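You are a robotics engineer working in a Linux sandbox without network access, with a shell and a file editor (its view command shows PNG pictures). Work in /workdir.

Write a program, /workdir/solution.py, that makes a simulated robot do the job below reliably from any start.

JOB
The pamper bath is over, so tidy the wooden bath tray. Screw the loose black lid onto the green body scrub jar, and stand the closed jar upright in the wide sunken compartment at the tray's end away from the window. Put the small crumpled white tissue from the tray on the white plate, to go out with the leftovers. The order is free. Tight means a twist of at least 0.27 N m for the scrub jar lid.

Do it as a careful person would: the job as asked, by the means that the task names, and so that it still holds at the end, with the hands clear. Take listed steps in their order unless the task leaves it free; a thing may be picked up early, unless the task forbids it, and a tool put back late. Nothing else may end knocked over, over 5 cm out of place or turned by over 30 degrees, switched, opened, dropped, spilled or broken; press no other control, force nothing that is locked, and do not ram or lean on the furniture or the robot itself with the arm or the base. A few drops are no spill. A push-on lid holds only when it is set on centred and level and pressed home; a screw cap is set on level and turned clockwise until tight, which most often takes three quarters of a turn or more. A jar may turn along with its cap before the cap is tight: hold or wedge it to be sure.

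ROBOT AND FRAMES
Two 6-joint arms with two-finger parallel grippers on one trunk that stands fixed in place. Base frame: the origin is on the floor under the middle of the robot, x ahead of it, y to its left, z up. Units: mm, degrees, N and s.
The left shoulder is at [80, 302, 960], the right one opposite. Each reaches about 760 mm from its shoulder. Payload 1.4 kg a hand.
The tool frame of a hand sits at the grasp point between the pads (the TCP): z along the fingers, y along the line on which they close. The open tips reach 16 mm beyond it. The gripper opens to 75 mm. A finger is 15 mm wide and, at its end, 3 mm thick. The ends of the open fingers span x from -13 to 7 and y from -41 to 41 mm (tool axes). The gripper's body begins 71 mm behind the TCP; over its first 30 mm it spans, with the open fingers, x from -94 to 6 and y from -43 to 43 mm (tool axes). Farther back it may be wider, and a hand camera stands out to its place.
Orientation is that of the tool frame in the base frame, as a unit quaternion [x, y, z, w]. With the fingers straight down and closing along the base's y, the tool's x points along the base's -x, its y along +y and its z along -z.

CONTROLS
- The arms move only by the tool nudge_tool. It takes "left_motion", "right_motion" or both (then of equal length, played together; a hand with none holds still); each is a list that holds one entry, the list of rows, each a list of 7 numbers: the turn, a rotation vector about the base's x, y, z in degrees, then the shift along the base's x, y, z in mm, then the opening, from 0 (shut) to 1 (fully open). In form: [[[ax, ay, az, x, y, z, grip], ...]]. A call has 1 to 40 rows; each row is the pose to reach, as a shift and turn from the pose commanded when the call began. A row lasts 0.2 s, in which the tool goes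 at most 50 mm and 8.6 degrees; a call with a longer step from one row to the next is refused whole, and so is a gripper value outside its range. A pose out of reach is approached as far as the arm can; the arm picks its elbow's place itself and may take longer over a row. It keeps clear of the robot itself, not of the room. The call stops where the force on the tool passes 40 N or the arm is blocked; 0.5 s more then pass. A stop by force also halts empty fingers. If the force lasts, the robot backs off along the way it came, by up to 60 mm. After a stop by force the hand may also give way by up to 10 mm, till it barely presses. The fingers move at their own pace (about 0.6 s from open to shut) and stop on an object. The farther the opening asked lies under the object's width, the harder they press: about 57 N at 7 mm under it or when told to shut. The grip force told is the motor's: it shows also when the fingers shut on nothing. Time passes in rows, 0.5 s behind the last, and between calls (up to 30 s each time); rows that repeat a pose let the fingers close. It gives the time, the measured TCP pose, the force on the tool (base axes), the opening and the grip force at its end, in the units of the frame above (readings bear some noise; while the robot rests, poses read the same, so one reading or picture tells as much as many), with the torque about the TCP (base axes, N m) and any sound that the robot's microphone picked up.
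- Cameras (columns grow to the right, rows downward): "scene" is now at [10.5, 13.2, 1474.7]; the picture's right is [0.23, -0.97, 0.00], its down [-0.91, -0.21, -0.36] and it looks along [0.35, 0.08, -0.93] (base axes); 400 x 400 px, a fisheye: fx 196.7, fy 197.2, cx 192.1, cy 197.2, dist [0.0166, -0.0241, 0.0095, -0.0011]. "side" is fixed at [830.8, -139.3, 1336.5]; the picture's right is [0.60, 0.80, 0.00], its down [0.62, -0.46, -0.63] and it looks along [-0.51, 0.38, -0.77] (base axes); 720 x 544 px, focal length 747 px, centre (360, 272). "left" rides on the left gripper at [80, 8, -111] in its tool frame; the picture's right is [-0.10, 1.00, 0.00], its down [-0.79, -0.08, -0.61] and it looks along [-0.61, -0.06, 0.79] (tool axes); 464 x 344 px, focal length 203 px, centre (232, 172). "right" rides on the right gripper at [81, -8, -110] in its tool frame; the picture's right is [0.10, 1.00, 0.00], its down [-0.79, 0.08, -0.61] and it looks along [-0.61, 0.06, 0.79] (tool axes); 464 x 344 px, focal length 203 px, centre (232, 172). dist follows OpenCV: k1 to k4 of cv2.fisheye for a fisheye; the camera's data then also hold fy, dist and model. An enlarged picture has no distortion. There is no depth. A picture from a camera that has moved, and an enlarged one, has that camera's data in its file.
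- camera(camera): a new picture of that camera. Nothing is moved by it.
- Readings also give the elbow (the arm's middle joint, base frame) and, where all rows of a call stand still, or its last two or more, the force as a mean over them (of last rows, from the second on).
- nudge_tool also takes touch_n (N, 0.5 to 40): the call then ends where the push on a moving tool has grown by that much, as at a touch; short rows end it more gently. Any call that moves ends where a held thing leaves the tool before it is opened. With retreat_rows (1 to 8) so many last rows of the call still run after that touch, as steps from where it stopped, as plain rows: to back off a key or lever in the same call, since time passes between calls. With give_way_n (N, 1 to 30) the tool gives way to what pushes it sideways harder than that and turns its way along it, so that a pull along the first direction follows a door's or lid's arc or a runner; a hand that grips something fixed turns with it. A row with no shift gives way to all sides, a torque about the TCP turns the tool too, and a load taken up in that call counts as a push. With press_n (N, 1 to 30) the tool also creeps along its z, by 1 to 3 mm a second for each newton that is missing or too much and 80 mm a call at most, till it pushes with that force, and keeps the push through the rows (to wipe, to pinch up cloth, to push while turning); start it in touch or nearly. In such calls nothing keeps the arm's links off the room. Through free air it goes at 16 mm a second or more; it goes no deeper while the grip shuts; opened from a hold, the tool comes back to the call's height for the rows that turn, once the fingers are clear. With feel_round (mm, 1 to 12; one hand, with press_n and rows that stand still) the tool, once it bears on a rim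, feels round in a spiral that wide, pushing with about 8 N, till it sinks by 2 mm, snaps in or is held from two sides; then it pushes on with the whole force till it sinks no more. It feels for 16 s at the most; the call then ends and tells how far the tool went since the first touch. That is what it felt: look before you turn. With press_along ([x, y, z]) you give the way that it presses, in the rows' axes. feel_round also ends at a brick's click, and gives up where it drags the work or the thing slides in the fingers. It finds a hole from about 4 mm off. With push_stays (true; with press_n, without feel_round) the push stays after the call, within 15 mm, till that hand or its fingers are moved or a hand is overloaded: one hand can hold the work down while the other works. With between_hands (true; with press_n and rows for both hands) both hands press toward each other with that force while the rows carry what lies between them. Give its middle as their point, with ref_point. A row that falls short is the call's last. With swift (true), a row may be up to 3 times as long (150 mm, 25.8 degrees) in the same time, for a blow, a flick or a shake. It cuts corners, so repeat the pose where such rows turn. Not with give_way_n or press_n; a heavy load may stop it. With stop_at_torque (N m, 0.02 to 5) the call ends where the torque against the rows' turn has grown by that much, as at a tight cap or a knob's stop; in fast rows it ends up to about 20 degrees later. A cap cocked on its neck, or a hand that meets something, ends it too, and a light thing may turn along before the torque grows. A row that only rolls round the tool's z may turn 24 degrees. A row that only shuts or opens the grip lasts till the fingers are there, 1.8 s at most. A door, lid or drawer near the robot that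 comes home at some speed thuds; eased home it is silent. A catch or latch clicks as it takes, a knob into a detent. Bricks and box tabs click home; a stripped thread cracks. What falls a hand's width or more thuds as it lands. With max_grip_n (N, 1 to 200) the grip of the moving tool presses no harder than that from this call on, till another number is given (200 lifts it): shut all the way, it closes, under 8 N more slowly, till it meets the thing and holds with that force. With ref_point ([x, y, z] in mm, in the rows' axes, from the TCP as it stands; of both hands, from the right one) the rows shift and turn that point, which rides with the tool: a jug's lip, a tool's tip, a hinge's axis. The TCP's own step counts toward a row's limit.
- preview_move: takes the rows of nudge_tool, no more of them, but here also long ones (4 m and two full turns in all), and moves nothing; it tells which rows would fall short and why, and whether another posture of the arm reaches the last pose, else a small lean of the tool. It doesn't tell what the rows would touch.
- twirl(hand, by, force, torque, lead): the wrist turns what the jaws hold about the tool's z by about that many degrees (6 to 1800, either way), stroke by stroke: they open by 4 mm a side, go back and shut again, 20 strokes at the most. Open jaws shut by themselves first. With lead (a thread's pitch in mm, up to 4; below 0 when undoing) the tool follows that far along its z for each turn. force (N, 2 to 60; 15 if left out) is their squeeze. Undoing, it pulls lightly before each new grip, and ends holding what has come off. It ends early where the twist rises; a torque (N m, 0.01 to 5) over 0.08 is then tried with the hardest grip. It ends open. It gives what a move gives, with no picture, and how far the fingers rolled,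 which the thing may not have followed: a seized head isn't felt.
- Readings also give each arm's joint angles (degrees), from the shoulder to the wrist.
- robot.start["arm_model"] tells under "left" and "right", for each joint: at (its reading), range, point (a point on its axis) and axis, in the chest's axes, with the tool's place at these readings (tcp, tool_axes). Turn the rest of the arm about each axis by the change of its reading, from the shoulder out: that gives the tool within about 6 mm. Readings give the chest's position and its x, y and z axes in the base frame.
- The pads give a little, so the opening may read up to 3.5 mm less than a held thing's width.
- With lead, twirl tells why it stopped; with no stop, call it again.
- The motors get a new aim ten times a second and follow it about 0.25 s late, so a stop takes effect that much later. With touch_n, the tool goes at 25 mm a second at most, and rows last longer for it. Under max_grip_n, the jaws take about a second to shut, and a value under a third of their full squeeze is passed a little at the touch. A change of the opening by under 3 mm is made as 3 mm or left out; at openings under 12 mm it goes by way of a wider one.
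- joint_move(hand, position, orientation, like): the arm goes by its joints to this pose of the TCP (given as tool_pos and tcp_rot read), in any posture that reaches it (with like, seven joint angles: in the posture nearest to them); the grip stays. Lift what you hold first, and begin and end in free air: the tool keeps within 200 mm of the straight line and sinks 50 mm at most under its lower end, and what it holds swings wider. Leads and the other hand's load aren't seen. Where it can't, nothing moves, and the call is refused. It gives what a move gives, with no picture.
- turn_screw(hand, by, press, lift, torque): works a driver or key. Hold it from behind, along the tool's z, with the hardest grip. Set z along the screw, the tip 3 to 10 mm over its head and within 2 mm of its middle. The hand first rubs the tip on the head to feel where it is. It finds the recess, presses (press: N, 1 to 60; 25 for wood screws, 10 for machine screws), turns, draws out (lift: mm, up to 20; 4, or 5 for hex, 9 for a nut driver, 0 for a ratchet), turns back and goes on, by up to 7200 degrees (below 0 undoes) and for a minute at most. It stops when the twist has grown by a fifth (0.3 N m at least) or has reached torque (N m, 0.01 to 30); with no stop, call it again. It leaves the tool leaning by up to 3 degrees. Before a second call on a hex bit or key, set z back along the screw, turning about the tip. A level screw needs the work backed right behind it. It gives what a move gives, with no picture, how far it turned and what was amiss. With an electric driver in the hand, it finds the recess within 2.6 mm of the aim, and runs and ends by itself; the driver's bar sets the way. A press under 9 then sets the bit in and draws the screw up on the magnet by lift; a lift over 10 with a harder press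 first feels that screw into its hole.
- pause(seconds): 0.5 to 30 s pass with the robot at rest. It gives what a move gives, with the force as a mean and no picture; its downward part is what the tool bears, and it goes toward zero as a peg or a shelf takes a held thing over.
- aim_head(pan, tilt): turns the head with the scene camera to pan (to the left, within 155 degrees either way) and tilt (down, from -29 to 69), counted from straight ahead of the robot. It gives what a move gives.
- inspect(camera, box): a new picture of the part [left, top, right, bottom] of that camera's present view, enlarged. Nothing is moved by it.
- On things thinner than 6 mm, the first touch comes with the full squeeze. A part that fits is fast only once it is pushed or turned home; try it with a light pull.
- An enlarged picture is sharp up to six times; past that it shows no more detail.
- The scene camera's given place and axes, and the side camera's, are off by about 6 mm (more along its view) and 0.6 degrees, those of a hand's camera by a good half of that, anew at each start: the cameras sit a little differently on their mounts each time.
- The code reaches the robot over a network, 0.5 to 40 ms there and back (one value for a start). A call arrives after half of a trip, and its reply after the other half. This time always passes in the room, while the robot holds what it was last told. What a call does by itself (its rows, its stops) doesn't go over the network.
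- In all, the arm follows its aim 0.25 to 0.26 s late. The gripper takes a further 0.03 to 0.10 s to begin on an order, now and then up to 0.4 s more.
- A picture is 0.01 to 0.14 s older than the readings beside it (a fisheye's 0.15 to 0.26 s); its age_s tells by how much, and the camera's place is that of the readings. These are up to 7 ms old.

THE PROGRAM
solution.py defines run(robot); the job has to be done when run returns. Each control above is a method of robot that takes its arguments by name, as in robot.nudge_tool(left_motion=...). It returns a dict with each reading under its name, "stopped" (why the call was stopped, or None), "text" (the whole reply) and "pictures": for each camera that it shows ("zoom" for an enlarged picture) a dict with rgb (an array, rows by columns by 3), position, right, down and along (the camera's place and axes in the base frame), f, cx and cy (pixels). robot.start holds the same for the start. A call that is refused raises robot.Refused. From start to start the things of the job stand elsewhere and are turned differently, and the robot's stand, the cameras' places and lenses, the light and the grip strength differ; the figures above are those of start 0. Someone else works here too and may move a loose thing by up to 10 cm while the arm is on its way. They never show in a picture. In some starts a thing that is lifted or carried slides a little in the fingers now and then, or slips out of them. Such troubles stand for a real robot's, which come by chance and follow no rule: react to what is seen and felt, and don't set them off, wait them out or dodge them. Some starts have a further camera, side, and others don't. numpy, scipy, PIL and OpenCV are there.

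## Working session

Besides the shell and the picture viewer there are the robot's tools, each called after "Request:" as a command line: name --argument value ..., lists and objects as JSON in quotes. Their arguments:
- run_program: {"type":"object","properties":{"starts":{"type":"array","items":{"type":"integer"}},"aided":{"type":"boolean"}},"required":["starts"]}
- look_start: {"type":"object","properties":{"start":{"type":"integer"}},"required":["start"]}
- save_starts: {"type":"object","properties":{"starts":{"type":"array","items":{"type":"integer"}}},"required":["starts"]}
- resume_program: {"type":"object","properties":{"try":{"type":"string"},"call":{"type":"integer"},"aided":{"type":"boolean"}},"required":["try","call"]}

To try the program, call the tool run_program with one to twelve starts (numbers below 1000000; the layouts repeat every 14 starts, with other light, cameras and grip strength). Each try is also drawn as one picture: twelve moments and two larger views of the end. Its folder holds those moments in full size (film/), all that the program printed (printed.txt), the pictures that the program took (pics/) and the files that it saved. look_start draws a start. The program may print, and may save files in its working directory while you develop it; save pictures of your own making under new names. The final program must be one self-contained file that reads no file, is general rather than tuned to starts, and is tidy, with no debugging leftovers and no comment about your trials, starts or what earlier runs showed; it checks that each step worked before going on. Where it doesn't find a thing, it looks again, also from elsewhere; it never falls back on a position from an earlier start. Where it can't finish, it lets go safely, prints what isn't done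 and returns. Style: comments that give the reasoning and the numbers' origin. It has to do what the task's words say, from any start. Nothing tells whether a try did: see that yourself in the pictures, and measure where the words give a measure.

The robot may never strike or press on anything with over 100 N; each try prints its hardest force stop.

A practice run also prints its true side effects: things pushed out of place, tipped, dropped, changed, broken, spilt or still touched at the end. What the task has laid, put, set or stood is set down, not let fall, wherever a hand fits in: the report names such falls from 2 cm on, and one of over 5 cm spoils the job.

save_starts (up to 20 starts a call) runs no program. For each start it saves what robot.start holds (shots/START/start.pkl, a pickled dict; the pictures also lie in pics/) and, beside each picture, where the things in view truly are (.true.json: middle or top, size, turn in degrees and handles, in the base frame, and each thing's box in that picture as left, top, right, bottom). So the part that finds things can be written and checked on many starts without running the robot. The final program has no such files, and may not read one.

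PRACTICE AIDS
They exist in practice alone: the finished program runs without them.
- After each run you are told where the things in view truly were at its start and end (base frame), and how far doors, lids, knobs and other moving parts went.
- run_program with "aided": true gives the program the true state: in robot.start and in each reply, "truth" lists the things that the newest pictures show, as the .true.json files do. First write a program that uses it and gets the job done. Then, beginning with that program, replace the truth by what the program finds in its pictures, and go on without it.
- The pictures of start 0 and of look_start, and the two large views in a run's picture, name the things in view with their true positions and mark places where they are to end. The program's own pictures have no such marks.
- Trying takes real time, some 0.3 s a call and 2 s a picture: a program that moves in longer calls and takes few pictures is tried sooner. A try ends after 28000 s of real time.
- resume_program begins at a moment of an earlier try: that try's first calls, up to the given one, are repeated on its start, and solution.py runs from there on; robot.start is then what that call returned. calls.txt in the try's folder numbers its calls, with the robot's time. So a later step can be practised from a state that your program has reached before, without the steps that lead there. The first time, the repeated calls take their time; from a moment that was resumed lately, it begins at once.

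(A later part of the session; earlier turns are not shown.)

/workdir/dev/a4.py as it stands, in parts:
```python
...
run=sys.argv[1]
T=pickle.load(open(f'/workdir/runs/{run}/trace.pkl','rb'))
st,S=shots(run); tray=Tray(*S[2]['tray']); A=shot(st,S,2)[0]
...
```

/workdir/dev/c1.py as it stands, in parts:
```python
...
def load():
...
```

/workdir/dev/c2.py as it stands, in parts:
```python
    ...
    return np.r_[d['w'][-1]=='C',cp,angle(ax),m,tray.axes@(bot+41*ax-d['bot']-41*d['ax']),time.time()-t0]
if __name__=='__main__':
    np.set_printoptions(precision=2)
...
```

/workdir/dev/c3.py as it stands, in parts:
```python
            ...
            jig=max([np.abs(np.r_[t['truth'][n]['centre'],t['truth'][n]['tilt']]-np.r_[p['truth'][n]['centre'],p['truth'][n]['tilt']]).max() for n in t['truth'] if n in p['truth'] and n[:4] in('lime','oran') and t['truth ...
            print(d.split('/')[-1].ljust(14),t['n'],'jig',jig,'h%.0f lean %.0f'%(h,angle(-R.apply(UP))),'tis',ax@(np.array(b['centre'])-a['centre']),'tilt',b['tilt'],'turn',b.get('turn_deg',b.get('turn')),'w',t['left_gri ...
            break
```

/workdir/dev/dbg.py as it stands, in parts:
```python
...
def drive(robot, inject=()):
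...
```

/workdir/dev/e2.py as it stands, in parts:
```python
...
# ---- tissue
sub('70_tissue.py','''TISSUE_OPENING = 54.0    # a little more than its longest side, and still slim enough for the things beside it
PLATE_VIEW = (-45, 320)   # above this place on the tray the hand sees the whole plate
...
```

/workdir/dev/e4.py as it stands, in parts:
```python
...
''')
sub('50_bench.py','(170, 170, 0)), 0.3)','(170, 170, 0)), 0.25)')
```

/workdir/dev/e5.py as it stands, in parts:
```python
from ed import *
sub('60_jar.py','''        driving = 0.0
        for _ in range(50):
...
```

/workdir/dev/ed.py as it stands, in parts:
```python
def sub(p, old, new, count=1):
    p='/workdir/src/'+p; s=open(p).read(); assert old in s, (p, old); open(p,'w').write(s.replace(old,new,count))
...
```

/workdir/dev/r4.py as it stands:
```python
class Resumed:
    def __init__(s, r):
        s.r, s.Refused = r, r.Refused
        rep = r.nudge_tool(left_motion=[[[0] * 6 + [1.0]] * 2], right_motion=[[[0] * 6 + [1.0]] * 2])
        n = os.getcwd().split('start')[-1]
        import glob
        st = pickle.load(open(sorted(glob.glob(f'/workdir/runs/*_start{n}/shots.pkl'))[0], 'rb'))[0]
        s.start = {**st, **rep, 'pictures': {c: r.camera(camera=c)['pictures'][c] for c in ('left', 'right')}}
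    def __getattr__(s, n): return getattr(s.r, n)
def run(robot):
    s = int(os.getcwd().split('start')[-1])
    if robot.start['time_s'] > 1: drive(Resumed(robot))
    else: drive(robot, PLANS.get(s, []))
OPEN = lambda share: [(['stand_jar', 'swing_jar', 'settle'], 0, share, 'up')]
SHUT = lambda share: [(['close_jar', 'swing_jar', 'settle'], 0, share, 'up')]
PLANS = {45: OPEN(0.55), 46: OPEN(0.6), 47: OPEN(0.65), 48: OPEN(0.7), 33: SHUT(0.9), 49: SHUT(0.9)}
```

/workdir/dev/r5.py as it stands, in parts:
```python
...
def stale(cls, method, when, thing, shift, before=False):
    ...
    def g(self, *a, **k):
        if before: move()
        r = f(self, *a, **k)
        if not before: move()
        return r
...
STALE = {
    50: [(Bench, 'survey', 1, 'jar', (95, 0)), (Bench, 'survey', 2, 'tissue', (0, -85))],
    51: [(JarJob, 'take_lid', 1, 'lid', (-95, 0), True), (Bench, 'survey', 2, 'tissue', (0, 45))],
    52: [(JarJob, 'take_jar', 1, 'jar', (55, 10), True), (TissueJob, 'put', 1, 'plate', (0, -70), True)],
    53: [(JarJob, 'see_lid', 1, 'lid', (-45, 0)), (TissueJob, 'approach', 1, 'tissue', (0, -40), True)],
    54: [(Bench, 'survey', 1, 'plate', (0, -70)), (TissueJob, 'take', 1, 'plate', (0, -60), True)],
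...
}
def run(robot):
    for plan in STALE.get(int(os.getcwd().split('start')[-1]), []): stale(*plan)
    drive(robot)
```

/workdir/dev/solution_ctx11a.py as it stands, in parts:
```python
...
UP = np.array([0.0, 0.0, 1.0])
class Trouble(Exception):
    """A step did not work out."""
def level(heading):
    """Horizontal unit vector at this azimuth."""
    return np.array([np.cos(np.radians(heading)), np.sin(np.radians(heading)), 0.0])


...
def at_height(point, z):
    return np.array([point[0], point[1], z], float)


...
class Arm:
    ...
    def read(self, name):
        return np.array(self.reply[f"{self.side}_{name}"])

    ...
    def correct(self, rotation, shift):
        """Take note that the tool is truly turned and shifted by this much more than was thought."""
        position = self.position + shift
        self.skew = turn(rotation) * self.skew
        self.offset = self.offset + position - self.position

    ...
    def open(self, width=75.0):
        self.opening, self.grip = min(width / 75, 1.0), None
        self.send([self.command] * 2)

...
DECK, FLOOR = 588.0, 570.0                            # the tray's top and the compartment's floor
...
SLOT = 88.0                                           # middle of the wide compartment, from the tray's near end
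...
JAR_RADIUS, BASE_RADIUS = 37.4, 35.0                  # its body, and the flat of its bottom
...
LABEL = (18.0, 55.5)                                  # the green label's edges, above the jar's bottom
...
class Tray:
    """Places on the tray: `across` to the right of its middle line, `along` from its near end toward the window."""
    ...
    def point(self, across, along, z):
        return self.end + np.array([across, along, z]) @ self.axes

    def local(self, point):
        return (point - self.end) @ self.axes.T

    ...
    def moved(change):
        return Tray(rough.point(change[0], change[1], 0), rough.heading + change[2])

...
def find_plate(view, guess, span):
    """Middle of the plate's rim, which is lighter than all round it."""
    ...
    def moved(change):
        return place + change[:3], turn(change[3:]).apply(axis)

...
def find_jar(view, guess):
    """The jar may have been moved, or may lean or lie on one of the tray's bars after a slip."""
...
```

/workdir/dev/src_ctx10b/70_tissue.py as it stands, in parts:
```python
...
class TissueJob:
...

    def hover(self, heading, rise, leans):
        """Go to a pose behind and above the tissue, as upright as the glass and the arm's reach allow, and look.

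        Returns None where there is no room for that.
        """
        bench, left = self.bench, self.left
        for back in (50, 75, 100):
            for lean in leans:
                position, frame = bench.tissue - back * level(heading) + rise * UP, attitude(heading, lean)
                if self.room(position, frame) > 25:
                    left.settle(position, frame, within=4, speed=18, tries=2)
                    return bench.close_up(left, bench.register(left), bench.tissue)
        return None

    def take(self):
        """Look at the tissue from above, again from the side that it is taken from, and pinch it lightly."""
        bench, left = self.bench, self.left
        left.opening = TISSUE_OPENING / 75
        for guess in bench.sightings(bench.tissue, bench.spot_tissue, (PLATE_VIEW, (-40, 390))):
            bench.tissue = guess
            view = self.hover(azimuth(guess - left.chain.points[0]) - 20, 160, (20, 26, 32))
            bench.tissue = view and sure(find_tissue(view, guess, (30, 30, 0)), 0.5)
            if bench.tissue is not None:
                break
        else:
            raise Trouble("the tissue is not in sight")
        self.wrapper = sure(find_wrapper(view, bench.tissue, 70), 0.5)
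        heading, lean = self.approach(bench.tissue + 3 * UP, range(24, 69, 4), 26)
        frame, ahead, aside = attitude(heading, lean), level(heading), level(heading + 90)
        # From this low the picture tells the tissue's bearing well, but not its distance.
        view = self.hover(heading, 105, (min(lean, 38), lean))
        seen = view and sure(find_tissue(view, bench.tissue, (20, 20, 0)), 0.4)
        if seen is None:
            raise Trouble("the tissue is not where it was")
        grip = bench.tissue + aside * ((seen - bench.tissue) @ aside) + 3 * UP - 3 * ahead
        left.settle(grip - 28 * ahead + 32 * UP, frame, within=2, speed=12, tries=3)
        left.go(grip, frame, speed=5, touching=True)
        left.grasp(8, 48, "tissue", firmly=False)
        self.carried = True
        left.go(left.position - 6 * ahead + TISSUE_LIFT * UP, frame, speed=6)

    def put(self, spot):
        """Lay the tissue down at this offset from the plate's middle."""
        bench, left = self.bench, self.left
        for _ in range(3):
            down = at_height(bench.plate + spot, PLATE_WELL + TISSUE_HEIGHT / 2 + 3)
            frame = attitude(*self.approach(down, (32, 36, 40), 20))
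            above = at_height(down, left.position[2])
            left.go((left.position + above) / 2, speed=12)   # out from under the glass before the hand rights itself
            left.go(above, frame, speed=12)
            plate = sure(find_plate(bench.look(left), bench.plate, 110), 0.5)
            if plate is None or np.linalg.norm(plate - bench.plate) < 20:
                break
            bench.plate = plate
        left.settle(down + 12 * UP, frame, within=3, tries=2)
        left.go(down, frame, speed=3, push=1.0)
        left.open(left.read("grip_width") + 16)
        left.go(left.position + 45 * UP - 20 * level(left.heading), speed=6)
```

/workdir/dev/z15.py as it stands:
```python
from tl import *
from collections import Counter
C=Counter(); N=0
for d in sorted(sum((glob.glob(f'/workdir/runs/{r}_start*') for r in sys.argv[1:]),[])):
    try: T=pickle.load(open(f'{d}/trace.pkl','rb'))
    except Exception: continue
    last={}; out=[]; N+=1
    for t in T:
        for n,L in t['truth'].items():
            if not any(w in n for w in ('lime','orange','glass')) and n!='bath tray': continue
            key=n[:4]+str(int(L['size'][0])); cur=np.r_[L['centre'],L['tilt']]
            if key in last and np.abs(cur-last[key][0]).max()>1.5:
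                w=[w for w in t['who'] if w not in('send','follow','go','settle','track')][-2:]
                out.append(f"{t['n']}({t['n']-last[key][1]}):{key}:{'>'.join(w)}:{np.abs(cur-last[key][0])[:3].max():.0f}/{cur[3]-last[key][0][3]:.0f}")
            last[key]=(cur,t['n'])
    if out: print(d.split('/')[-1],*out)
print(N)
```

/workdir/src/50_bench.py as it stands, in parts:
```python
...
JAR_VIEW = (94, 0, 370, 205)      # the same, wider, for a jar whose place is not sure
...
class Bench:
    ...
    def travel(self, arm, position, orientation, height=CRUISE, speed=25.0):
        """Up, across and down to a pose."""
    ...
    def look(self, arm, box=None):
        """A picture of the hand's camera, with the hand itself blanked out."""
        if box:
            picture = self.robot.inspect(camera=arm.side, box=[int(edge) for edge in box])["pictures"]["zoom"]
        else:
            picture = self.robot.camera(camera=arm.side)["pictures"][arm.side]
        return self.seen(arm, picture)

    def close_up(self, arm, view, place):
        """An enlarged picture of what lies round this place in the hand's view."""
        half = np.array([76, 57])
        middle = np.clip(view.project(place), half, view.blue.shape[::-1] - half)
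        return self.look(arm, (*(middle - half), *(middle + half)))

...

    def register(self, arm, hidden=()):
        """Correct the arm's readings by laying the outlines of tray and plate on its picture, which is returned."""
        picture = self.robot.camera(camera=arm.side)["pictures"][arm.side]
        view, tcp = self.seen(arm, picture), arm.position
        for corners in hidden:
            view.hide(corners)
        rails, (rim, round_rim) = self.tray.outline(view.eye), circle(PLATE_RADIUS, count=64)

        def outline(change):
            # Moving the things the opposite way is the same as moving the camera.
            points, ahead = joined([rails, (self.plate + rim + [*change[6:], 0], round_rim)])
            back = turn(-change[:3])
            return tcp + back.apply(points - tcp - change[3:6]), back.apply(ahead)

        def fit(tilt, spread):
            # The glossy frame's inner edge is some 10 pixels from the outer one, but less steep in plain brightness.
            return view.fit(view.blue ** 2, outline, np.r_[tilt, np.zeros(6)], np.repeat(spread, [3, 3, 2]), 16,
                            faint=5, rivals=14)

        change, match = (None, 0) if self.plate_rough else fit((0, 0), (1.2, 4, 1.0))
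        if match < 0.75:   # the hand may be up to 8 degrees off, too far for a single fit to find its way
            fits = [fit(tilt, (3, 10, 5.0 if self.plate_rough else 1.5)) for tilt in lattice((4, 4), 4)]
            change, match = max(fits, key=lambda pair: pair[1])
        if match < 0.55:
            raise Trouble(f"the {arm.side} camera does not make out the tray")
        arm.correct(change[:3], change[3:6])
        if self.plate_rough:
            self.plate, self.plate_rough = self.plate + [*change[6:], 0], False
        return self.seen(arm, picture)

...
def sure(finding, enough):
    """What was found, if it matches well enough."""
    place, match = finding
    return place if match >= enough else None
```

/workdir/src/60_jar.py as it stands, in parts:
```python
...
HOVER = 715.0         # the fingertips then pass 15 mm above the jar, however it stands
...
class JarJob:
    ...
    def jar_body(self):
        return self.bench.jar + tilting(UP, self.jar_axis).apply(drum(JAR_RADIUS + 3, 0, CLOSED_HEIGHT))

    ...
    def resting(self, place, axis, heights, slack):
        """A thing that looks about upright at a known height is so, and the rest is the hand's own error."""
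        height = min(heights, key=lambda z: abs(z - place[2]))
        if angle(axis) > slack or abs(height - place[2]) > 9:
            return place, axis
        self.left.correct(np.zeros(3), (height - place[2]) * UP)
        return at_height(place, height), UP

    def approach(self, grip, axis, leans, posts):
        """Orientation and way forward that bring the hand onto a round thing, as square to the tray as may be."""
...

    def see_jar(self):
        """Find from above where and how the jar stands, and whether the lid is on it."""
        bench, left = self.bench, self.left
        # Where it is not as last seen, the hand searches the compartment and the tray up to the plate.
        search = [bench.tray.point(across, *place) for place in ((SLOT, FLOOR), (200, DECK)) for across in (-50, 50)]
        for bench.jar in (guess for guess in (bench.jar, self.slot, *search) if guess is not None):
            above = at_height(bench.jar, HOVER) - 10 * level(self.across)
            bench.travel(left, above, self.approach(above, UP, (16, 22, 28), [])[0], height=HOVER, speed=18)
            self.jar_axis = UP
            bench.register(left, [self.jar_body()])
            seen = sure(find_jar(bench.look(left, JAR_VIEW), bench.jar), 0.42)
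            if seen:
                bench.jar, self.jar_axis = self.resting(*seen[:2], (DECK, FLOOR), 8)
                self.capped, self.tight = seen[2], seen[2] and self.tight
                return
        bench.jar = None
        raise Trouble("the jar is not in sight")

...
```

```bash
cd /workdir/dev && cp -r ../src src_ctx11a && cat ed.py && PYTHONPATH=. python3 - <<'EOF'
from ed import *
sub('60_jar.py', '''    def see_jar(self):
        """Find from above where and how the jar stands, and whether the lid is on it."""
        bench, left = self.bench, self.left
        # Where it is not as last seen, the hand searches the compartment and the tray up to the plate.
        search = [bench.tray.point(across, *place) for place in ((SLOT, FLOOR), (200, DECK)) for across in (-50, 50)]
        for bench.jar in (guess for guess in (bench.jar, self.slot, *search) if guess is not None):
            above = at_height(bench.jar, HOVER) - 10 * level(self.across)
            bench.travel(left, above, self.approach(above, UP, (16, 22, 28), [])[0], height=HOVER, speed=18)
            self.jar_axis = UP
            bench.register(left, [self.jar_body()])
            seen = sure(find_jar(bench.look(left, JAR_VIEW), bench.jar), 0.42)
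            if seen:
                bench.jar, self.jar_axis = self.resting(*seen[:2], (DECK, FLOOR), 8)
                self.capped, self.tight = seen[2], seen[2] and self.tight
                return
''', '''    def look_for_jar(self, guess):
        """Bottom and axis of the jar and whether it is capped, as seen from above this place; or None."""
        bench, left = self.bench, self.left
        for _ in range(2):
            bench.jar, self.jar_axis = guess, UP
            above = at_height(guess, HOVER) - 10 * level(self.across)
            bench.travel(left, above, self.approach(above, UP, (16, 22, 28), [])[0], height=HOVER, speed=18)
            bench.register(left, [self.jar_body()])
            seen = sure(find_jar(bench.look(left, JAR_VIEW), guess), 0.47)
            if seen is None:
                break
            # Off to one side the picture cuts the jar, which is then easily misread; so the hand moves over it.
            label = at_height(seen[0] + np.mean(LABEL) * seen[1], guess[2])
            if np.linalg.norm(label - guess) < JAR_RADIUS:
                return seen
            guess = label
        return None

    def see_jar(self):
        """Find where and how the jar stands, and whether the lid is on it."""
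        bench = self.bench
        # Where it is not as last seen, the hand searches the compartment and the tray up to the plate.
        search = [bench.tray.point(across, *place) for place in ((SLOT, FLOOR), (200, DECK)) for across in (-50, 50)]
        for guess in (bench.jar, self.slot, *search):
            seen = guess is not None and self.look_for_jar(guess)
            if seen:
                bench.jar, self.jar_axis = self.resting(*seen[:2], (DECK, FLOOR), 8)
                self.capped, self.tight = seen[2], seen[2] and self.tight
                return
''')
sub('50_bench.py', '''    def register(self, arm, hidden=()):
        """Correct the arm's readings by laying the outlines of tray and plate on its picture, which is returned."""
''', '''    def register(self, arm, hidden=(), needed=True):
        """Correct the arm's readings by laying the outlines of tray and plate on its picture, which is returned.

        Unless it is `needed`, a correction that cannot be trusted is just left out.
        """
''')
sub('50_bench.py', '''        if match < 0.55:
            raise Trouble(f"the {arm.side} camera does not make out the tray")
        arm.correct(change[:3], change[3:6])
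''', '''        # Once corrected, the hand strays by about 10 mm at most between looks; much more means the plate has moved.
        if match < 0.55 or (arm.offset.any() and np.linalg.norm(change[3:6]) > 18):
            if needed:
                raise Trouble(f"the {arm.side} camera does not see tray and plate where they were")
            return self.seen(arm, picture)
        arm.correct(change[:3], change[3:6])
''')
sub('70_tissue.py', '''    def hover(self, heading, rise, leans):
        """Go to a pose behind and above the tissue, as upright as the glass and the arm's reach allow, and look.

        Returns None where there is no room for that.
        """
''', '''    def hover(self, heading, rise, leans, low=False):
        """Go to a pose behind and above the tissue, as upright as the glass and the arm's reach allow, and look.

        Returns None where there is no room for that. A `low` look may show too little of tray and plate to go by.
        """
''')
sub('70_tissue.py', "bench.close_up(left, bench.register(left), bench.tissue)", "bench.close_up(left, bench.register(left, needed=not low), bench.tissue)")
sub('70_tissue.py', "view = self.hover(heading, 105, (min(lean, 38), lean))", "view = self.hover(heading, 105, (min(lean, 38), lean), low=True)")
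sub('70_tissue.py', '''            plate = sure(find_plate(bench.look(left), bench.plate, 110), 0.5)
''', '''            plate = sure(find_plate(bench.look(left), bench.plate, 110), 0.33)   # from here only half of its rim shows
''')
EOF
cd .. && ./build r5 && awk 'length>120' src/*.py; grep -n "offset" src/*.py
```

```text
def sub(p, old, new, count=1):
    p='/workdir/src/'+p; s=open(p).read(); assert old in s, (p, old); open(p,'w').write(s.replace(old,new,count))
def between(p, a, b, new):
    p='/workdir/src/'+p; s=open(p).read(); i=s.index(a); j=s.index(b,i) if b else len(s); open(p,'w').write(s[:i]+new+s[j:])
1822 solution.py
src/20_arm.py:81:    Its readings are off by some millimetres and degrees, which the hand's camera measures (`skew`, `offset`).
src/20_arm.py:89:        self.skew, self.offset = Rotation.identity(), np.zeros(3)
src/20_arm.py:116:        return self.offset + orientation.apply(WRIST_TO_TCP) - (self.skew.inv() * orientation).apply(WRIST_TO_TCP)
src/20_arm.py:122:        self.offset = self.offset + position - self.position
src/40_things.py:345:    offsets = lattice((40, 40, 0), 4.0)
src/40_things.py:346:    offsets = offsets[np.linalg.norm(offsets, axis=1) <= 40]
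src/40_things.py:347:    places = at_height(plate, PLATE_WELL) + offsets
src/40_things.py:350:    return places[(bare.mean(1) - 0.002 * np.linalg.norm(offsets, axis=1)).argmax()]
src/40_things.py:355:    offsets = lattice((64, 64, 0), 4.0)
src/40_things.py:356:    places = at_height(plate, PLATE_WELL + TISSUE_HEIGHT / 2) + offsets[np.linalg.norm(offsets, axis=1) <= 64]
src/50_bench.py:50:        arm.skew, arm.offset = Rotation.identity(), np.zeros(3)   # corrections hold only near where they were made
src/50_bench.py:176:        if match < 0.55 or (arm.offset.any() and np.linalg.norm(change[3:6]) > 18):
src/70_tissue.py:106:        """Lay the tissue down at this offset from the plate's middle."""
```

```bash
cd /workdir/dev && PYTHONPATH=. python3 - <<'EOF'
from ed import *
sub('50_bench.py', '''        # Once corrected, the hand strays by about 10 mm at most between looks; much more means the plate has moved.
        if match < 0.55 or (arm.offset.any() and np.linalg.norm(change[3:6]) > 18):
''', '''        # Once corrected, the hand strays by about 10 mm between looks. A moved plate can fake a much larger jump,
        # so that is only believed if nearly all of the outline agrees.
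        jump = arm.offset.any() and np.linalg.norm(change[3:6]) > 18
        if match < (0.92 if jump else 0.55):
''')
s=open('r5.py').read(); r4=open('r4.py').read()
s=s[:s.index('def run(robot):')]+r4[:r4.index('def run(robot):')]+'''def run(robot):
    if robot.start['time_s'] > 1: return drive(Resumed(robot))
    for plan in STALE.get(int(os.getcwd().split('start')[-1]), []): stale(*plan)
    drive(robot)
'''
s=s.replace("    55: [", "    56: [(JarJob, 'take_jar', 1, 'plate', (0, 60)), (Bench, 'overlook', 3, 'plate', (0, -25))],\n    57: [(JarJob, 'screw', 1, 'plate', (0, 50)), (TissueJob, 'put', 1, 'plate', (-10, -95), True)],\n    55: [")
open('r5.py','w').write(s)
EOF
cd .. && ./build r5 && sed -n 186,196p runs/064_start54/calls.txt
```

```text
1836 solution.py
186 359.6 s nudge_tool
187 362.9 s nudge_tool
188 365.3 s nudge_tool
189 369.0 s nudge_tool
190 370.0 s aim_head
191 370.0 s inspect
192 376.2 s nudge_tool
193 376.2 s camera
194 379.3 s nudge_tool
195 379.3 s camera
196 382.7 s nudge_tool
```

Request:
run_program --starts '[50,52,54,56,57]' --aided true

```text
start 50: the program ran to its end; ended at 357 s after 162 calls; force stops 0; side effects: none; picture: runs/065_start50/film.png
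truly, at the start (base frame, mm): body scrub jar middle [456.0, 177.0, 629.0], turned 50.0 degrees; bath tray's end compartment top [403.0, 64.0, 570.0], turned -45.0 degrees; crumpled tissue middle [629.0, 400.0, 604.0], turned -15.0 degrees; snack plate middle [608.0, 238.0, 598.0], turned -45.0 degrees; scrub jar lid middle [516.0, 106.0, 595.0], turned -45.0 degrees; crumpled wrapper middle [595.0, 363.0, 599.0], turned -35.0 degrees; orange slice middle [687.0, 369.0, 733.0], turned -52.0 degrees; cheese slice middle [642.0, 200.0, 606.0], turned -33.0 degrees; cheese slice middle [640.0, 201.0, 602.0], turned -38.0 degrees; wine glass middle [697.0, 380.0, 697.0], turned -45.0 degrees; lime slice middle [698.0, 381.0, 721.0], turned -50.0 degrees; chocolate bar middle [656.0, 270.0, 604.0], turned -56.0 degrees
truly, at the end (base frame, mm): body scrub jar middle [404.0, 64.0, 611.0], turned -37.0 degrees; bath tray's end compartment top [403.0, 64.0, 570.0], turned -45.0 degrees; crumpled tissue middle [601.0, 246.0, 609.0], turned 1.0 degrees; snack plate middle [608.0, 238.0, 598.0], turned -45.0 degrees; scrub jar lid middle [404.0, 64.0, 647.0], turned -43.0 degrees
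truly, parts that move: wire book rest turns from 0 (shut) to 35 (open) degrees: -0 at the start, -0 to -0 on the way, -0 at the end

start 52: the program ran to its end; ended at 293 s after 161 calls; force stops 0; side effects: none; picture: runs/065_start52/film.png
truly, at the start (base frame, mm): body scrub jar middle [468.0, 123.0, 629.0], turned -49.0 degrees; bath tray's end compartment top [438.0, 28.0, 570.0], turned -45.0 degrees; crumpled tissue middle [665.0, 365.0, 604.0], turned -15.0 degrees; snack plate middle [643.0, 203.0, 598.0], turned -45.0 degrees; scrub jar lid middle [552.0, 71.0, 595.0], turned -45.0 degrees; orange slice middle [722.0, 334.0, 733.0], turned -51.0 degrees; crumpled wrapper middle [631.0, 328.0, 599.0], turned -35.0 degrees; wine glass middle [732.0, 345.0, 697.0], turned -45.0 degrees; lime slice middle [733.0, 346.0, 721.0], turned -50.0 degrees; orange slice middle [743.0, 355.0, 722.0], turned -44.0 degrees; cheese slice middle [677.0, 165.0, 606.0], turned -33.0 degrees; cheese slice middle [675.0, 166.0, 602.0], turned -38.0 degrees; chocolate bar middle [691.0, 235.0, 604.0], turned -56.0 degrees; bath tray middle [660.0, 251.0, 580.0], turned -45.0 degrees
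truly, at the end (base frame, mm): body scrub jar middle [441.0, 29.0, 611.0], turned -142.0 degrees; bath tray's end compartment top [438.0, 28.0, 570.0], turned -45.0 degrees; crumpled tissue middle [625.0, 206.0, 609.0], turned -21.0 degrees; snack plate middle [643.0, 203.0, 598.0], turned -45.0 degrees; scrub jar lid middle [441.0, 29.0, 648.0], turned -42.0 degrees
truly, parts that move: wire book rest turns from 0 (shut) to 35 (open) degrees: -0 at the start, -0 to -0 on the way, -0 at the end

start 54: the program ran to its end; ended at 344 s after 186 calls; force stops 0; side effects: none; picture: runs/065_start54/film.png
truly, at the start (base frame, mm): body scrub jar middle [438.0, 154.0, 629.0], turned -137.0 degrees; bath tray's end compartment top [403.0, 64.0, 570.0], turned -45.0 degrees; crumpled tissue middle [629.0, 400.0, 604.0], turned -15.0 degrees; snack plate middle [608.0, 238.0, 598.0], turned -45.0 degrees; orange slice middle [686.0, 369.0, 733.0], turned -51.0 degrees; crumpled wrapper middle [595.0, 364.0, 599.0], turned -35.0 degrees; wine glass middle [697.0, 381.0, 697.0], turned -45.0 degrees; lime slice middle [698.0, 381.0, 721.0], turned -50.0 degrees; orange slice middle [708.0, 390.0, 722.0], turned -44.0 degrees; chocolate bar middle [656.0, 271.0, 604.0], turned -56.0 degrees; bath tray middle [625.0, 286.0, 580.0], turned -45.0 degrees; cheese slice middle [642.0, 200.0, 606.0], turned -33.0 degrees; cheese slice middle [640.0, 201.0, 602.0], turned -38.0 degrees; scrub jar lid middle [516.0, 106.0, 595.0], turned -45.0 degrees; soap bar middle [787.0, 362.0, 610.0], turned -48.0 degrees; soap dish middle [787.0, 362.0, 593.0], turned -48.0 degrees
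truly, at the end (base frame, mm): body scrub jar middle [405.0, 62.0, 611.0], turned 134.0 degrees; bath tray's end compartment top [403.0, 64.0, 570.0], turned -45.0 degrees; crumpled tissue middle [593.0, 242.0, 607.0], turned -74.0 degrees; snack plate middle [608.0, 238.0, 598.0], turned -45.0 degrees; scrub jar lid middle [405.0, 62.0, 647.0], turned -44.0 degrees
truly, parts that move: wire book rest turns from 0 (shut) to 35 (open) degrees: -0 at the start, -0 to -0 on the way, -0 at the end

start 56: the program ran to its end; ended at 300 s after 161 calls; force stops 0; side effects: orange slice was pushed out of place; lime slice was pushed out of place; picture: runs/065_start56/film.png
truly, at the start (base frame, mm): body scrub jar middle [399.0, 214.0, 629.0], turned -152.0 degrees; bath tray's end compartment top [368.0, 99.0, 570.0], turned -45.0 degrees; crumpled tissue middle [594.0, 436.0, 604.0], turned -15.0 degrees; snack plate middle [573.0, 273.0, 598.0], turned -45.0 degrees; scrub jar lid middle [481.0, 141.0, 595.0], turned -45.0 degrees; crumpled wrapper middle [560.0, 399.0, 599.0], turned -35.0 degrees; orange slice middle [651.0, 404.0, 733.0], turned -52.0 degrees; wine glass middle [662.0, 416.0, 697.0], turned -45.0 degrees; lime slice middle [662.0, 416.0, 721.0], turned -50.0 degrees; orange slice middle [672.0, 426.0, 722.0], turned -44.0 degrees; cheese slice middle [606.0, 235.0, 606.0], turned -33.0 degrees; chocolate bar middle [621.0, 306.0, 604.0], turned -56.0 degrees; cheese slice middle [605.0, 236.0, 602.0], turned -38.0 degrees; bath tray middle [590.0, 321.0, 580.0], turned -45.0 degrees
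truly, at the end (base frame, mm): body scrub jar middle [368.0, 95.0, 611.0], turned 117.0 degrees; bath tray's end compartment top [366.0, 98.0, 570.0], turned -45.0 degrees; crumpled tissue middle [559.0, 277.0, 609.0], turned -22.0 degrees; snack plate middle [572.0, 273.0, 598.0], turned -45.0 degrees; orange slice middle [652.0, 429.0, 739.0], turned -105.0 degrees; crumpled wrapper middle [559.0, 398.0, 599.0], turned -35.0 degrees; scrub jar lid middle [368.0, 95.0, 647.0], turned -46.0 degrees
truly, parts that move: wire book rest turns from 0 (shut) to 35 (open) degrees: -0 at the start, -0 to -0 on the way, -0 at the end

start 57: the program ran to its end; ended at 316 s after 169 calls; force stops 0; side effects: lime slice was pushed out of place; picture: runs/065_start57/film.png
truly, at the start (base frame, mm): body scrub jar middle [399.0, 194.0, 629.0], turned -128.0 degrees; bath tray's end compartment top [368.0, 99.0, 570.0], turned -45.0 degrees; crumpled tissue middle [594.0, 436.0, 604.0], turned -15.0 degrees; snack plate middle [573.0, 273.0, 598.0], turned -45.0 degrees; crumpled wrapper middle [560.0, 399.0, 599.0], turned -35.0 degrees; scrub jar lid middle [481.0, 141.0, 595.0], turned -45.0 degrees; orange slice middle [651.0, 404.0, 733.0], turned -52.0 degrees; wine glass middle [662.0, 416.0, 697.0], turned -45.0 degrees; lime slice middle [662.0, 416.0, 721.0], turned -50.0 degrees; bath tray middle [590.0, 321.0, 580.0], turned -45.0 degrees; chocolate bar middle [621.0, 306.0, 604.0], turned -56.0 degrees; orange slice middle [672.0, 426.0, 722.0], turned -44.0 degrees; cheese slice middle [606.0, 235.0, 606.0], turned -33.0 degrees; cheese slice middle [605.0, 236.0, 602.0], turned -38.0 degrees
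truly, at the end (base frame, mm): body scrub jar middle [359.0, 108.0, 611.0], turned 137.0 degrees; bath tray's end compartment top [368.0, 99.0, 570.0], turned -45.0 degrees; crumpled tissue middle [561.0, 294.0, 605.0], turned -18.0 degrees; snack plate middle [564.0, 288.0, 598.0], turned -27.0 degrees; crumpled wrapper middle [560.0, 399.0, 599.0], turned -35.0 degrees; orange slice middle [650.0, 405.0, 739.0], turned -53.0 degrees; lime slice middle [655.0, 412.0, 729.0], turned -55.0 degrees; orange slice middle [659.0, 415.0, 719.0], turned -45.0 degrees; wine glass middle [662.0, 416.0, 697.0], turned -45.0 degrees
truly, parts that move: wire book rest turns from 0 (shut) to 35 (open) degrees: -0 at the start, -0 to -0 on the way, -0 at the end
```

```bash
cd /workdir && for s in 50 52 54; do echo "== $s"; grep -h "STALE\|Trouble\|Done\|Not done\|CRASH\|TEXT" runs/065_start$s/printed.txt | cut -c1-150; done; grep -A22 "STALE take_jar" runs/065_start56/printed.txt | cut -c1-150; echo; grep -A22 "STALE overlook" runs/065_start56/printed.txt | cut -c1-150; cd dev; python3 z15.py 065
```

```text
== 50
   STALE survey jar (95, 0) [ 51.7 205.3 588. ]
Done: closing the scrub jar and standing it in the end compartment.
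   STALE survey tissue (0, -85) [-79.2 394.  604. ]
Done: putting the tissue on the plate.
== 52
   STALE take_jar jar (55, 10) [  5.9 187.6 588. ]
Trouble: the jar is not where it was.
Done: closing the scrub jar and standing it in the end compartment.
   STALE put plate (0, -70) [ 21.1 288.2 604.8]
Done: putting the tissue on the plate.
== 54
   STALE survey plate (0, -70) [ 21.4 288.6 604.8]
Trouble: the left camera does not see tray and plate where they were.
Trouble: the left camera does not see tray and plate where they were.
Trouble: the left camera does not see tray and plate where they were.
Done: closing the scrub jar and standing it in the end compartment.
   STALE take plate (0, -60) [ 21.3 298.6 604.8]
Trouble: the left camera does not see tray and plate where they were.
Trouble: stopped in row 7 (left hand): the held thing left the tool; the commanded pose is now the measured one.
Done: putting the tissue on the plate.
   STALE take_jar plate (0, 60) [ 22.  419.5 604.8]
  [5] c25 stand_jar>swing_jar L [  1.8  87.3 687. ] h-45 w67.0 | jar [  5.7  83.5 641. ] t1 lid [ 50.2 198.7 595. ] t0
     corr [-0.5 -0.   0.3] [-2.2 -0.2  4.1] m0.80
  [6] c26 swing_jar>see_held_jar L [  0.4  85.6 691.1] h-45 w67.0 | jar [  5.7  83.5 641. ] t1 lid [ 50.2 198.7 595. ] t0
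     fit_label dev [-0.  -0.5  2.7] [-0.2  0.8] 0.88
  [7] c35 see_jar>look_for_jar L [-10.6  88.6 715.5] h-45 w75.0 | jar [  7.1  84.9 611. ] t0 lid [ 50.2 198.7 595. ] t0
     corr [-0.3 -0.3 -0. ] [ 1.2 -6.1 -3.8] m0.75
  [8] c36 see_jar>look_for_jar L [ -5.5  85.1 711.6] h-45 w75.0 | jar [  7.1  84.9 611. ] t0 lid [ 50.2 198.7 595. ] t0
     find_jar [  6.1  84.  571. ] [0. 0.] 0.73
  [9] c39 take_lid L [ 22.7 199.9 673.2] h-45 w75.0 | jar [  7.1  84.9 611. ] t0 lid [ 50.2 198.7 595. ] t0
Trouble: the left camera does not see tray and plate where they were.
     find_plate [ 22.6 361.9 604.8] 0.91
     find_lid [ 49.8 199.8 602. ] 0.79
     find_tissue [-80.5 488.3 604. ] 0.79
  [10] c46 g>overlook L [  8.8 188.8 768.4] h-45 w75.0 | jar [  7.1  84.9 611. ] t0 lid [ 50.2 198.7 595. ] t0
     corr [ 0.8 -2.8  1.5] [2.3 1.1 5.6] m0.94
  [11] c48 see_jar>look_for_jar L [ -3.9  86.2 714.7] h-45 w75.0 | jar [  7.1  84.9 611. ] t0 lid [ 50.2 198.7 595. ] t0
     corr [-0.5 -1.1  0.5] [-5.1 -3.4 -0.5] m0.95
  [12] c49 see_jar>look_for_jar L [ -5.1  80.2 714.3] h-44 w75.0 | jar [  7.1  84.9 611. ] t0 lid [ 50.2 198.7 595. ] t0
     find_jar [  3.1  83.5 571.9] [0. 0.] 0.70
  [13] c52 take_lid L [ 21.4 199.8 671.8] h-45 w75.0 | jar [  7.1  84.9 611. ] t0 lid [ 50.2 198.7 595. ] t0
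     corr [ 0.1  0.6 -0.7] [1.3 2.4 0.3] m0.85
  [14] c53 take_lid>see_lid L [ 20.7 202.5 672.1] h-46 w75.0 | jar [  7.1  84.9 611. ] t0 lid [ 50.2 198.7 595. ] t0

   STALE overlook plate (0, -25) [ 22.2 335.  604.8]
  [30] c138 g>overlook L [-45.2 318.6 770.3] h-45 w75.0 | jar [  2.8  86.3 611. ] t0 lid [  2.8  86.3 647. ] t0
     corr [-0.   1.2 -1.8] [-14.2  -9.1  -0.7] m0.76
  [31] c140 take>hover L [-120.5  456.1  764.2] h-5 w54.1 | tis [-78.5 485.8 604. ] t0 plate [ 21.2 356.4 598. ] t0
     corr [0.8 0.4 0.5] [ 0.5 -2.2 -3. ] m0.90
  [32] c141 take>hover L [-118.5  454.9  761.2] h-5 w54.1 | tis [-78.5 485.8 604. ] t0 plate [ 21.2 356.4 598. ] t0
     find_tissue [-76.8 466.6 604. ] 0.78
     find_wrapper [-74.8 413.5 599. ] 0.80
  [33] c144 take>hover L [-107.9  428.9  709.2] h5 w54.1 | tis [-78.5 485.8 604. ] t0 plate [ 21.2 356.4 598. ] t0
     corr [-1.  -0.2  0.3] [0.9 1.5 1.3] m0.78
  [34] c145 take>hover L [-108.3  430.5  710.6] h5 w54.1 | tis [-78.5 485.8 604. ] t0 plate [ 21.2 356.4 598. ] t0
     find_tissue [-71.9 469.5 604. ] 0.75
  [35] c153 put L [ 10.7 334.1 644.2] h-4 w25.3 | tis [ 14.8 351.5 639. ] t21 plate [ 21.2 356.4 598. ] t0
     find_plate [ 22.5 340.6 604.8] 0.41
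  [36] c160 g>overlook L [-45.8 319.6 770.7] h-45 w41.3 | jar [  2.8  86.3 611. ] t0 lid [  2.8  86.3 647. ] t0
     corr [ 0.7 -0.8  0. ] [-4.2 -1.9  0.7] m0.78
     tissue_on_plate 2.55
Done: putting the tissue on the plate.
END call 161 t 300.1
                                                                                                                                                      
065_start54 153(1):lime64:take>grasp:2/-12 153(1):oran54:take>grasp:4/-15 154(3):oran58:g>take:3/-12
065_start56 72(1):bath234:close_jar>put_lid:2/0 72(1):lime64:close_jar>put_lid:4/-33 72(1):oran54:close_jar>put_lid:17/-13 73(1):lime64:close_jar>put_lid:4/-7 73(1):oran54:close_jar>put_lid:9/-5 75(2):lime64:start_thread>sweep:5/6 75(2):oran54:start_thread>sweep:4/-6 131(69):oran58:survey>park:16/-33
065_start57 137(1):oran58:put>open:11/-46 137(1):lime64:put>open:6/-46 138(1):oran58:g>put:2/-5 138(1):lime64:g>put:2/-5 162(33):oran54:g>put:6/-28
5
```

```bash
cd /workdir && grep -A60 "STALE screw" runs/065_start57/printed.txt | cut -c1-150 | grep -v "find_lid\|find_wrapper"
```

```text
   STALE screw plate (0, 50) [ 20.7 409.1 604.8]
  [21] c98 stand_jar>swing_jar L [ -8.8  86.2 690.2] h-45 w73.7 | jar [  2.8  90.5 642. ] t1 lid [  3.5  89.8 679. ] t1
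     corr [ 1.3  0.3 -0.2] [ 7.7 -5.6 -2. ] m0.74
  [22] c99 swing_jar>see_held_jar L [  0.6  87.7 688.2] h-45 w73.7 | jar [  2.8  90.5 642. ] t1 lid [  3.5  89.8 679. ] t1
     fit_label dev [-1.1 -0.5  0.3] [0.7 0.3] 0.88
  [23] c108 see_jar>look_for_jar L [-19.8  87.4 714.8] h-45 w74.9 | jar [-12.7  89.1 611. ] t0 lid [-12.7  89.1 648. ] t0
     corr [-0.4 -0.8  0.6] [-7.5 10.5  8.3] m0.70
  [24] c109 see_jar>look_for_jar L [-32.6  89.6 723.2] h-45 w74.9 | jar [-12.7  89.1 611. ] t0 lid [-12.7  89.1 648. ] t0
     find_jar [-20.   90.1 576.4] [-0.2 -0. ] 0.72
Done: closing the scrub jar and standing it in the end compartment.
     find_plate [ 22.4 362.6 604.8] 0.91
     find_tissue [-80.7 489.4 604. ] 0.79
  [25] c116 overlook L [  9.6 189.8 767.8] h-45 w74.9 | jar [-12.7  89.1 611. ] t0 lid [-12.7  89.1 648. ] t0
     corr [ 0.5 -0.2 -1.5] [8.8 3.  2. ] m0.94
  [26] c118 overlook L [-44.7 319.9 770. ] h-45 w74.9 | jar [-12.7  89.1 611. ] t0 lid [-12.7  89.1 648. ] t0
     corr [-0.4 -0.1 -0.3] [-0.3 -2.   0.7] m0.89
  [27] c120 take>hover L [-118.9  458.4  764.8] h-6 w53.8 | tis [-78.5 487.2 604. ] t0 plate [ 21.9 357.1 598. ] t0
     corr [-0.4  0.5 -0.5] [ 1.5  1.  -2.5] m0.91
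  [28] c121 take>hover L [-118.5  460.2  762.3] h-6 w53.8 | tis [-78.5 487.2 604. ] t0 plate [ 21.9 357.1 598. ] t0
     find_tissue [-79.6 490.1 604. ] 0.76
  [29] c123 take>hover L [-112.   452.6  711.2] h6 w53.8 | tis [-78.5 487.2 604. ] t0 plate [ 21.9 357.1 598. ] t0
     corr [0.3 0.5 0.1] [ 1.3  3.7 -1.2] m0.81
  [30] c124 take>hover L [-113.7  456.1  710.1] h6 w53.8 | tis [-78.5 487.2 604. ] t0 plate [ 21.9 357.1 598. ] t0
     find_tissue [-75.3 493.  604. ] 0.73
   STALE put plate (-10, -95) [ 11.2 264.2 604.8]
  [31] c133 g>put L [ -0.2 264.9 645.5] h-10 w25.0 | tis [  0.7 262.4 638. ] t28 plate [ 21.9 357.1 598. ] t0
     find_plate [ 23.4 358.2 604.8] 0.30
  [32] c141 overlook L [-44.6 319.5 769.6] h-45 w41.0 | jar [-12.7  89.1 611. ] t0 lid [-12.7  89.1 648. ] t0
Trouble: the left camera does not see tray and plate where they were.
     find_plate [  5.8 366.1 604.8] 0.93
     find_tissue [  0.5 244.3 604. ] 0.75
  [33] c146 overlook L [  7.8 190.5 769.2] h-45 w74.9 | jar [-12.7  89.1 611. ] t0 lid [-12.7  89.1 648. ] t0
     corr [ 0.6  0.  -1.5] [10.   3.4  2.7] m0.98
  [34] c148 overlook L [-44.5 319.3 769. ] h-45 w74.9 | jar [-12.7  89.1 611. ] t0 lid [-12.7  89.1 648. ] t0
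     corr [-0.5 -0.1 -0.3] [ 0.1 -2.2  0.4] m0.89
     tissue_on_plate 0.57
  [35] c150 take>hover L [-47.2 233.1 764. ] h-32 w54.2 | tis [  0.7 238.3 599. ] t113 plate [  5.7 360.7 598. ] t0
     corr [0.5 0.3 0.2] [-0.9  2.6 -0.3] m0.95
  [36] c151 take>hover L [-49.7 234.3 763.7] h-32 w54.2 | tis [  0.7 238.3 599. ] t113 plate [  5.7 360.7 598. ] t0
     find_tissue [ -2.2 241.9 604. ] 0.66
  [37] c153 take>hover L [-42.4 208.2 708.6] h-5 w54.2 | tis [  0.7 238.3 599. ] t113 plate [  5.7 360.7 598. ] t0
     corr [ 0.3  0.4 -0.2] [-1.4  1.7 -0.1] m0.95
  [38] c154 take>hover L [-44.6 208.5 708.5] h-5 w54.2 | tis [  0.7 238.3 599. ] t113 plate [  5.7 360.7 598. ] t0
     find_tissue [ -0.1 242.6 604. ] 0.56
  [39] c161 g>put L [ -6.3 364.  648.3] h-1 w26.9 | tis [  0.  359.2 641. ] t118 plate [  5.7 360.7 598. ] t0
     find_plate [  2.7 364.4 604.8] 0.36
  [40] c168 overlook L [-45.3 320.2 769.4] h-45 w39.0 | jar [-12.7  89.1 611. ] t0 lid [-12.7  89.1 648. ] t0
     corr [-0.8 -0.6  0.3] [ 2.1 -2.9 -0.3] m0.87
     tissue_on_plate 2.44
Done: putting the tissue on the plate.
END call 169 t 315.8
                                                                                                                                                      
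```

```bash
cd /workdir; grep -A16 "\[14\] c53" runs/065_start56/printed.txt | cut -c1-150; cat > dev/d3.py <<'EOF'
from tl import *
def truetray(TR):
    for r in TR:
        if "bath tray's end compartment" in r['truth']:
            c=np.array(r['truth']["bath tray's end compartment"]['top']); k=round((c[0]-368)/35.36)
            return Tray(np.array([589.8+35.36*k,320.8-35.36*k,0])-402.8*level(45),45)
if __name__=='__main__':
  for run in sys.argv[2:]:
    TR=pickle.load(open(f'/workdir/runs/{run}/trace.pkl','rb')); tt=truetray(TR); print(run)
    for r in TR:
        if sys.argv[1] in r['who'] and r['name']=='nudge_tool':
            T=r['truth']; g=lambda n:(f"{tt.local(np.array(T[n]['centre']))} t{T[n]['tilt']}" if n in T else '-')
            print(r['n'],'>'.join(r['who'][r['who'].index(sys.argv[1])+1:][:1]),'tcp',tt.local(np.array(r['left_tool_pos'])),'F',tt.axes@r['left_ft_force'],'jar',g('body scrub jar'),'lid',g('scrub jar lid'))
EOF
cd dev; python3 d3.py put_lid 065_start56 059_start14
```

```text
  [14] c53 take_lid>see_lid L [ 20.7 202.5 672.1] h-46 w75.0 | jar [  7.1  84.9 611. ] t0 lid [ 50.2 198.7 595. ] t0
     fit_lying_lid [ 47.2 200.1 602.8] [-0.5  0.6] 0.84
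  [15] c55 take_lid>see_lid L [ 19.8 200.7 628.7] h-45 w75.0 | jar [  7.1  84.9 611. ] t0 lid [ 50.2 198.7 595. ] t0
     fit_lying_lid [ 46.5 198.4 601.9] [-0.8  0.4] 0.78
  [16] c60 take_lid>see_lid L [ 48.6 199.8 607.3] h-45 w73.4 | jar [  7.1  84.9 611. ] t0 lid [ 54.4 200.1 595. ] t0
     fit_lying_lid [ 51.3 200.2 601.8] [-0.8  0.3] 0.53
  [17] c64 put_lid>see_held_lid L [ 40.   84.2 692.7] h-45 w73.4 | jar [  7.1  84.9 611. ] t0 lid [ 47.4  82.8 680. ] t1
     fit_raised_lid dev [ 1.2 -0.4 -0.7] [-0.7 -0.2] 0.67
  [18] c65 put_lid L [ 40.   84.2 692.7] h-45 w73.4 | jar [  7.1  84.9 611. ] t0 lid [ 47.4  82.8 680. ] t1
     corr [-0.3 -0.1  0.7] [-1.7 -3.   2. ] m0.88
     find_mouth [  3.6  83.7 653.8] 0.77
  [19] c74 put_lid>see_held_lid L [  4.7  84.  663. ] h-45 w73.4 | jar [ 12.   84.2 611. ] t0 lid [ 12.   84.2 651. ] t0
     fit_raised_lid dev [ 0.8  0.2 -0.2] [-0.1  0.4] 0.85
  [20] c79 lift_jar>see_held_jar L [ 19.1  83.  692.9] h-137 w73.4 | jar [ 19.1  84.2 641. ] t2 lid [ 18.4  83.5 678. ] t2
     fit_label dev [-0.6  0.4  0.4] [0.4 0.6] 0.86
  [21] c82 swing_jar L [-10.6 100.8 705. ] h54 w73.4 | jar [ -4.2  94.8 654. ] t19 lid [ -8.5 106.1 690. ] t19
     corr [ 1.  -0.5 -0.6] [ 4.9  2.5 -1.3] m0.98
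065_start56
62 travel tcp [ 49.6 202.5 687.8] F [ 2.6  2.5 -3.4] jar [  7.1  84.9 611. ] t0 lid [ 55.2 200.9 678. ] t0
63 travel tcp [ 40.2  85.7 688.9] F [ 2.5  1.2 -2.1] jar [  7.1  84.9 611. ] t0 lid [ 47.4  82.8 680. ] t1
66 settle tcp [-22.9  85.6 682.8] F [ 1.3 -1.   2.5] jar [  7.1  84.9 611. ] t0 lid [-12.7  82.1 680. ] t20
67 settle tcp [-20.4  87.6 687. ] F [ 0.1 -0.7 -2.4] jar [  7.1  84.9 611. ] t0 lid [ -9.9  83.5 685. ] t21
68 settle tcp [-21.8  86.9 684.1] F [-1.   0.3  1.9] jar [  7.1  84.9 611. ] t0 lid [-12.   84.2 682. ] t20
69 settle tcp [-23.3  86.1 666.5] F [-1.1  0.6  3.3] jar [  7.1  84.9 611. ] t0 lid [-12.7  83.5 664. ] t20
70 settle tcp [-19.9  87.6 668.7] F [ 1.6  0.5 -2.4] jar [  7.1  84.9 611. ] t0 lid [ -9.9  84.9 667. ] t21
71 go tcp [ -5.9  87.1 664.8] F [-2.9  0.4  2.4] jar [  7.1  84.9 611. ] t0 lid [  3.5  85.6 662. ] t19
72 follow tcp [  5.7  87.4 660. ] F [-3.4 -1.   3.3] jar [ 12.   84.2 611. ] t1 lid [ 12.7  84.9 651. ] t1
73 go tcp [  4.   88.8 659.1] F [-1.2 -0.4  7. ] jar [ 12.   84.2 611. ] t0 lid [ 12.   84.2 651. ] t0
059_start14
48 travel tcp [ 48.6 200.2 687.3] F [ 2.8  2.3 -3. ] jar [  2.8  87.7 611. ] t0 lid [ 56.6 198.  676. ] t0
49 travel tcp [ 35.6  84.2 689.8] F [ 2.5  0.8 -2.5] jar [  2.8  87.7 611. ] t0 lid [ 45.3  80.6 679. ] t0
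52 settle tcp [-28.6  89.3 685.1] F [ 0.6 -0.7  1.9] jar [  2.8  87.7 611. ] t0 lid [-15.6  86.3 682. ] t20
53 settle tcp [-25.2  90.3 684.2] F [-1.  -0.6  2.5] jar [  2.8  87.7 611. ] t0 lid [-12.   88.4 681. ] t20
54 settle tcp [-27.5  90.3 666.2] F [-1.  -0.6  2.5] jar [  2.8  87.7 611. ] t0 lid [-14.1  87.7 664. ] t20
55 settle tcp [-25.4  90.2 669.1] F [-0.4 -1.1 -2.3] jar [  2.8  87.7 611. ] t0 lid [-12.  87. 666.] t21
56 go tcp [-12.   89.7 663.2] F [-3.8  0.3  2.2] jar [  2.8  87.7 611. ] t0 lid [  0.7  88.4 660. ] t19
57 follow tcp [  1.5  90.  661.9] F [-3.1 -0.8  3.6] jar [  9.2  87.  612. ] t2 lid [ 11.3  87.7 652. ] t2
58 go tcp [  0.   91.8 661.3] F [-1.6 -0.6  6.9] jar [  9.2  87.  612. ] t2 lid [ 10.6  87.  651. ] t2
```

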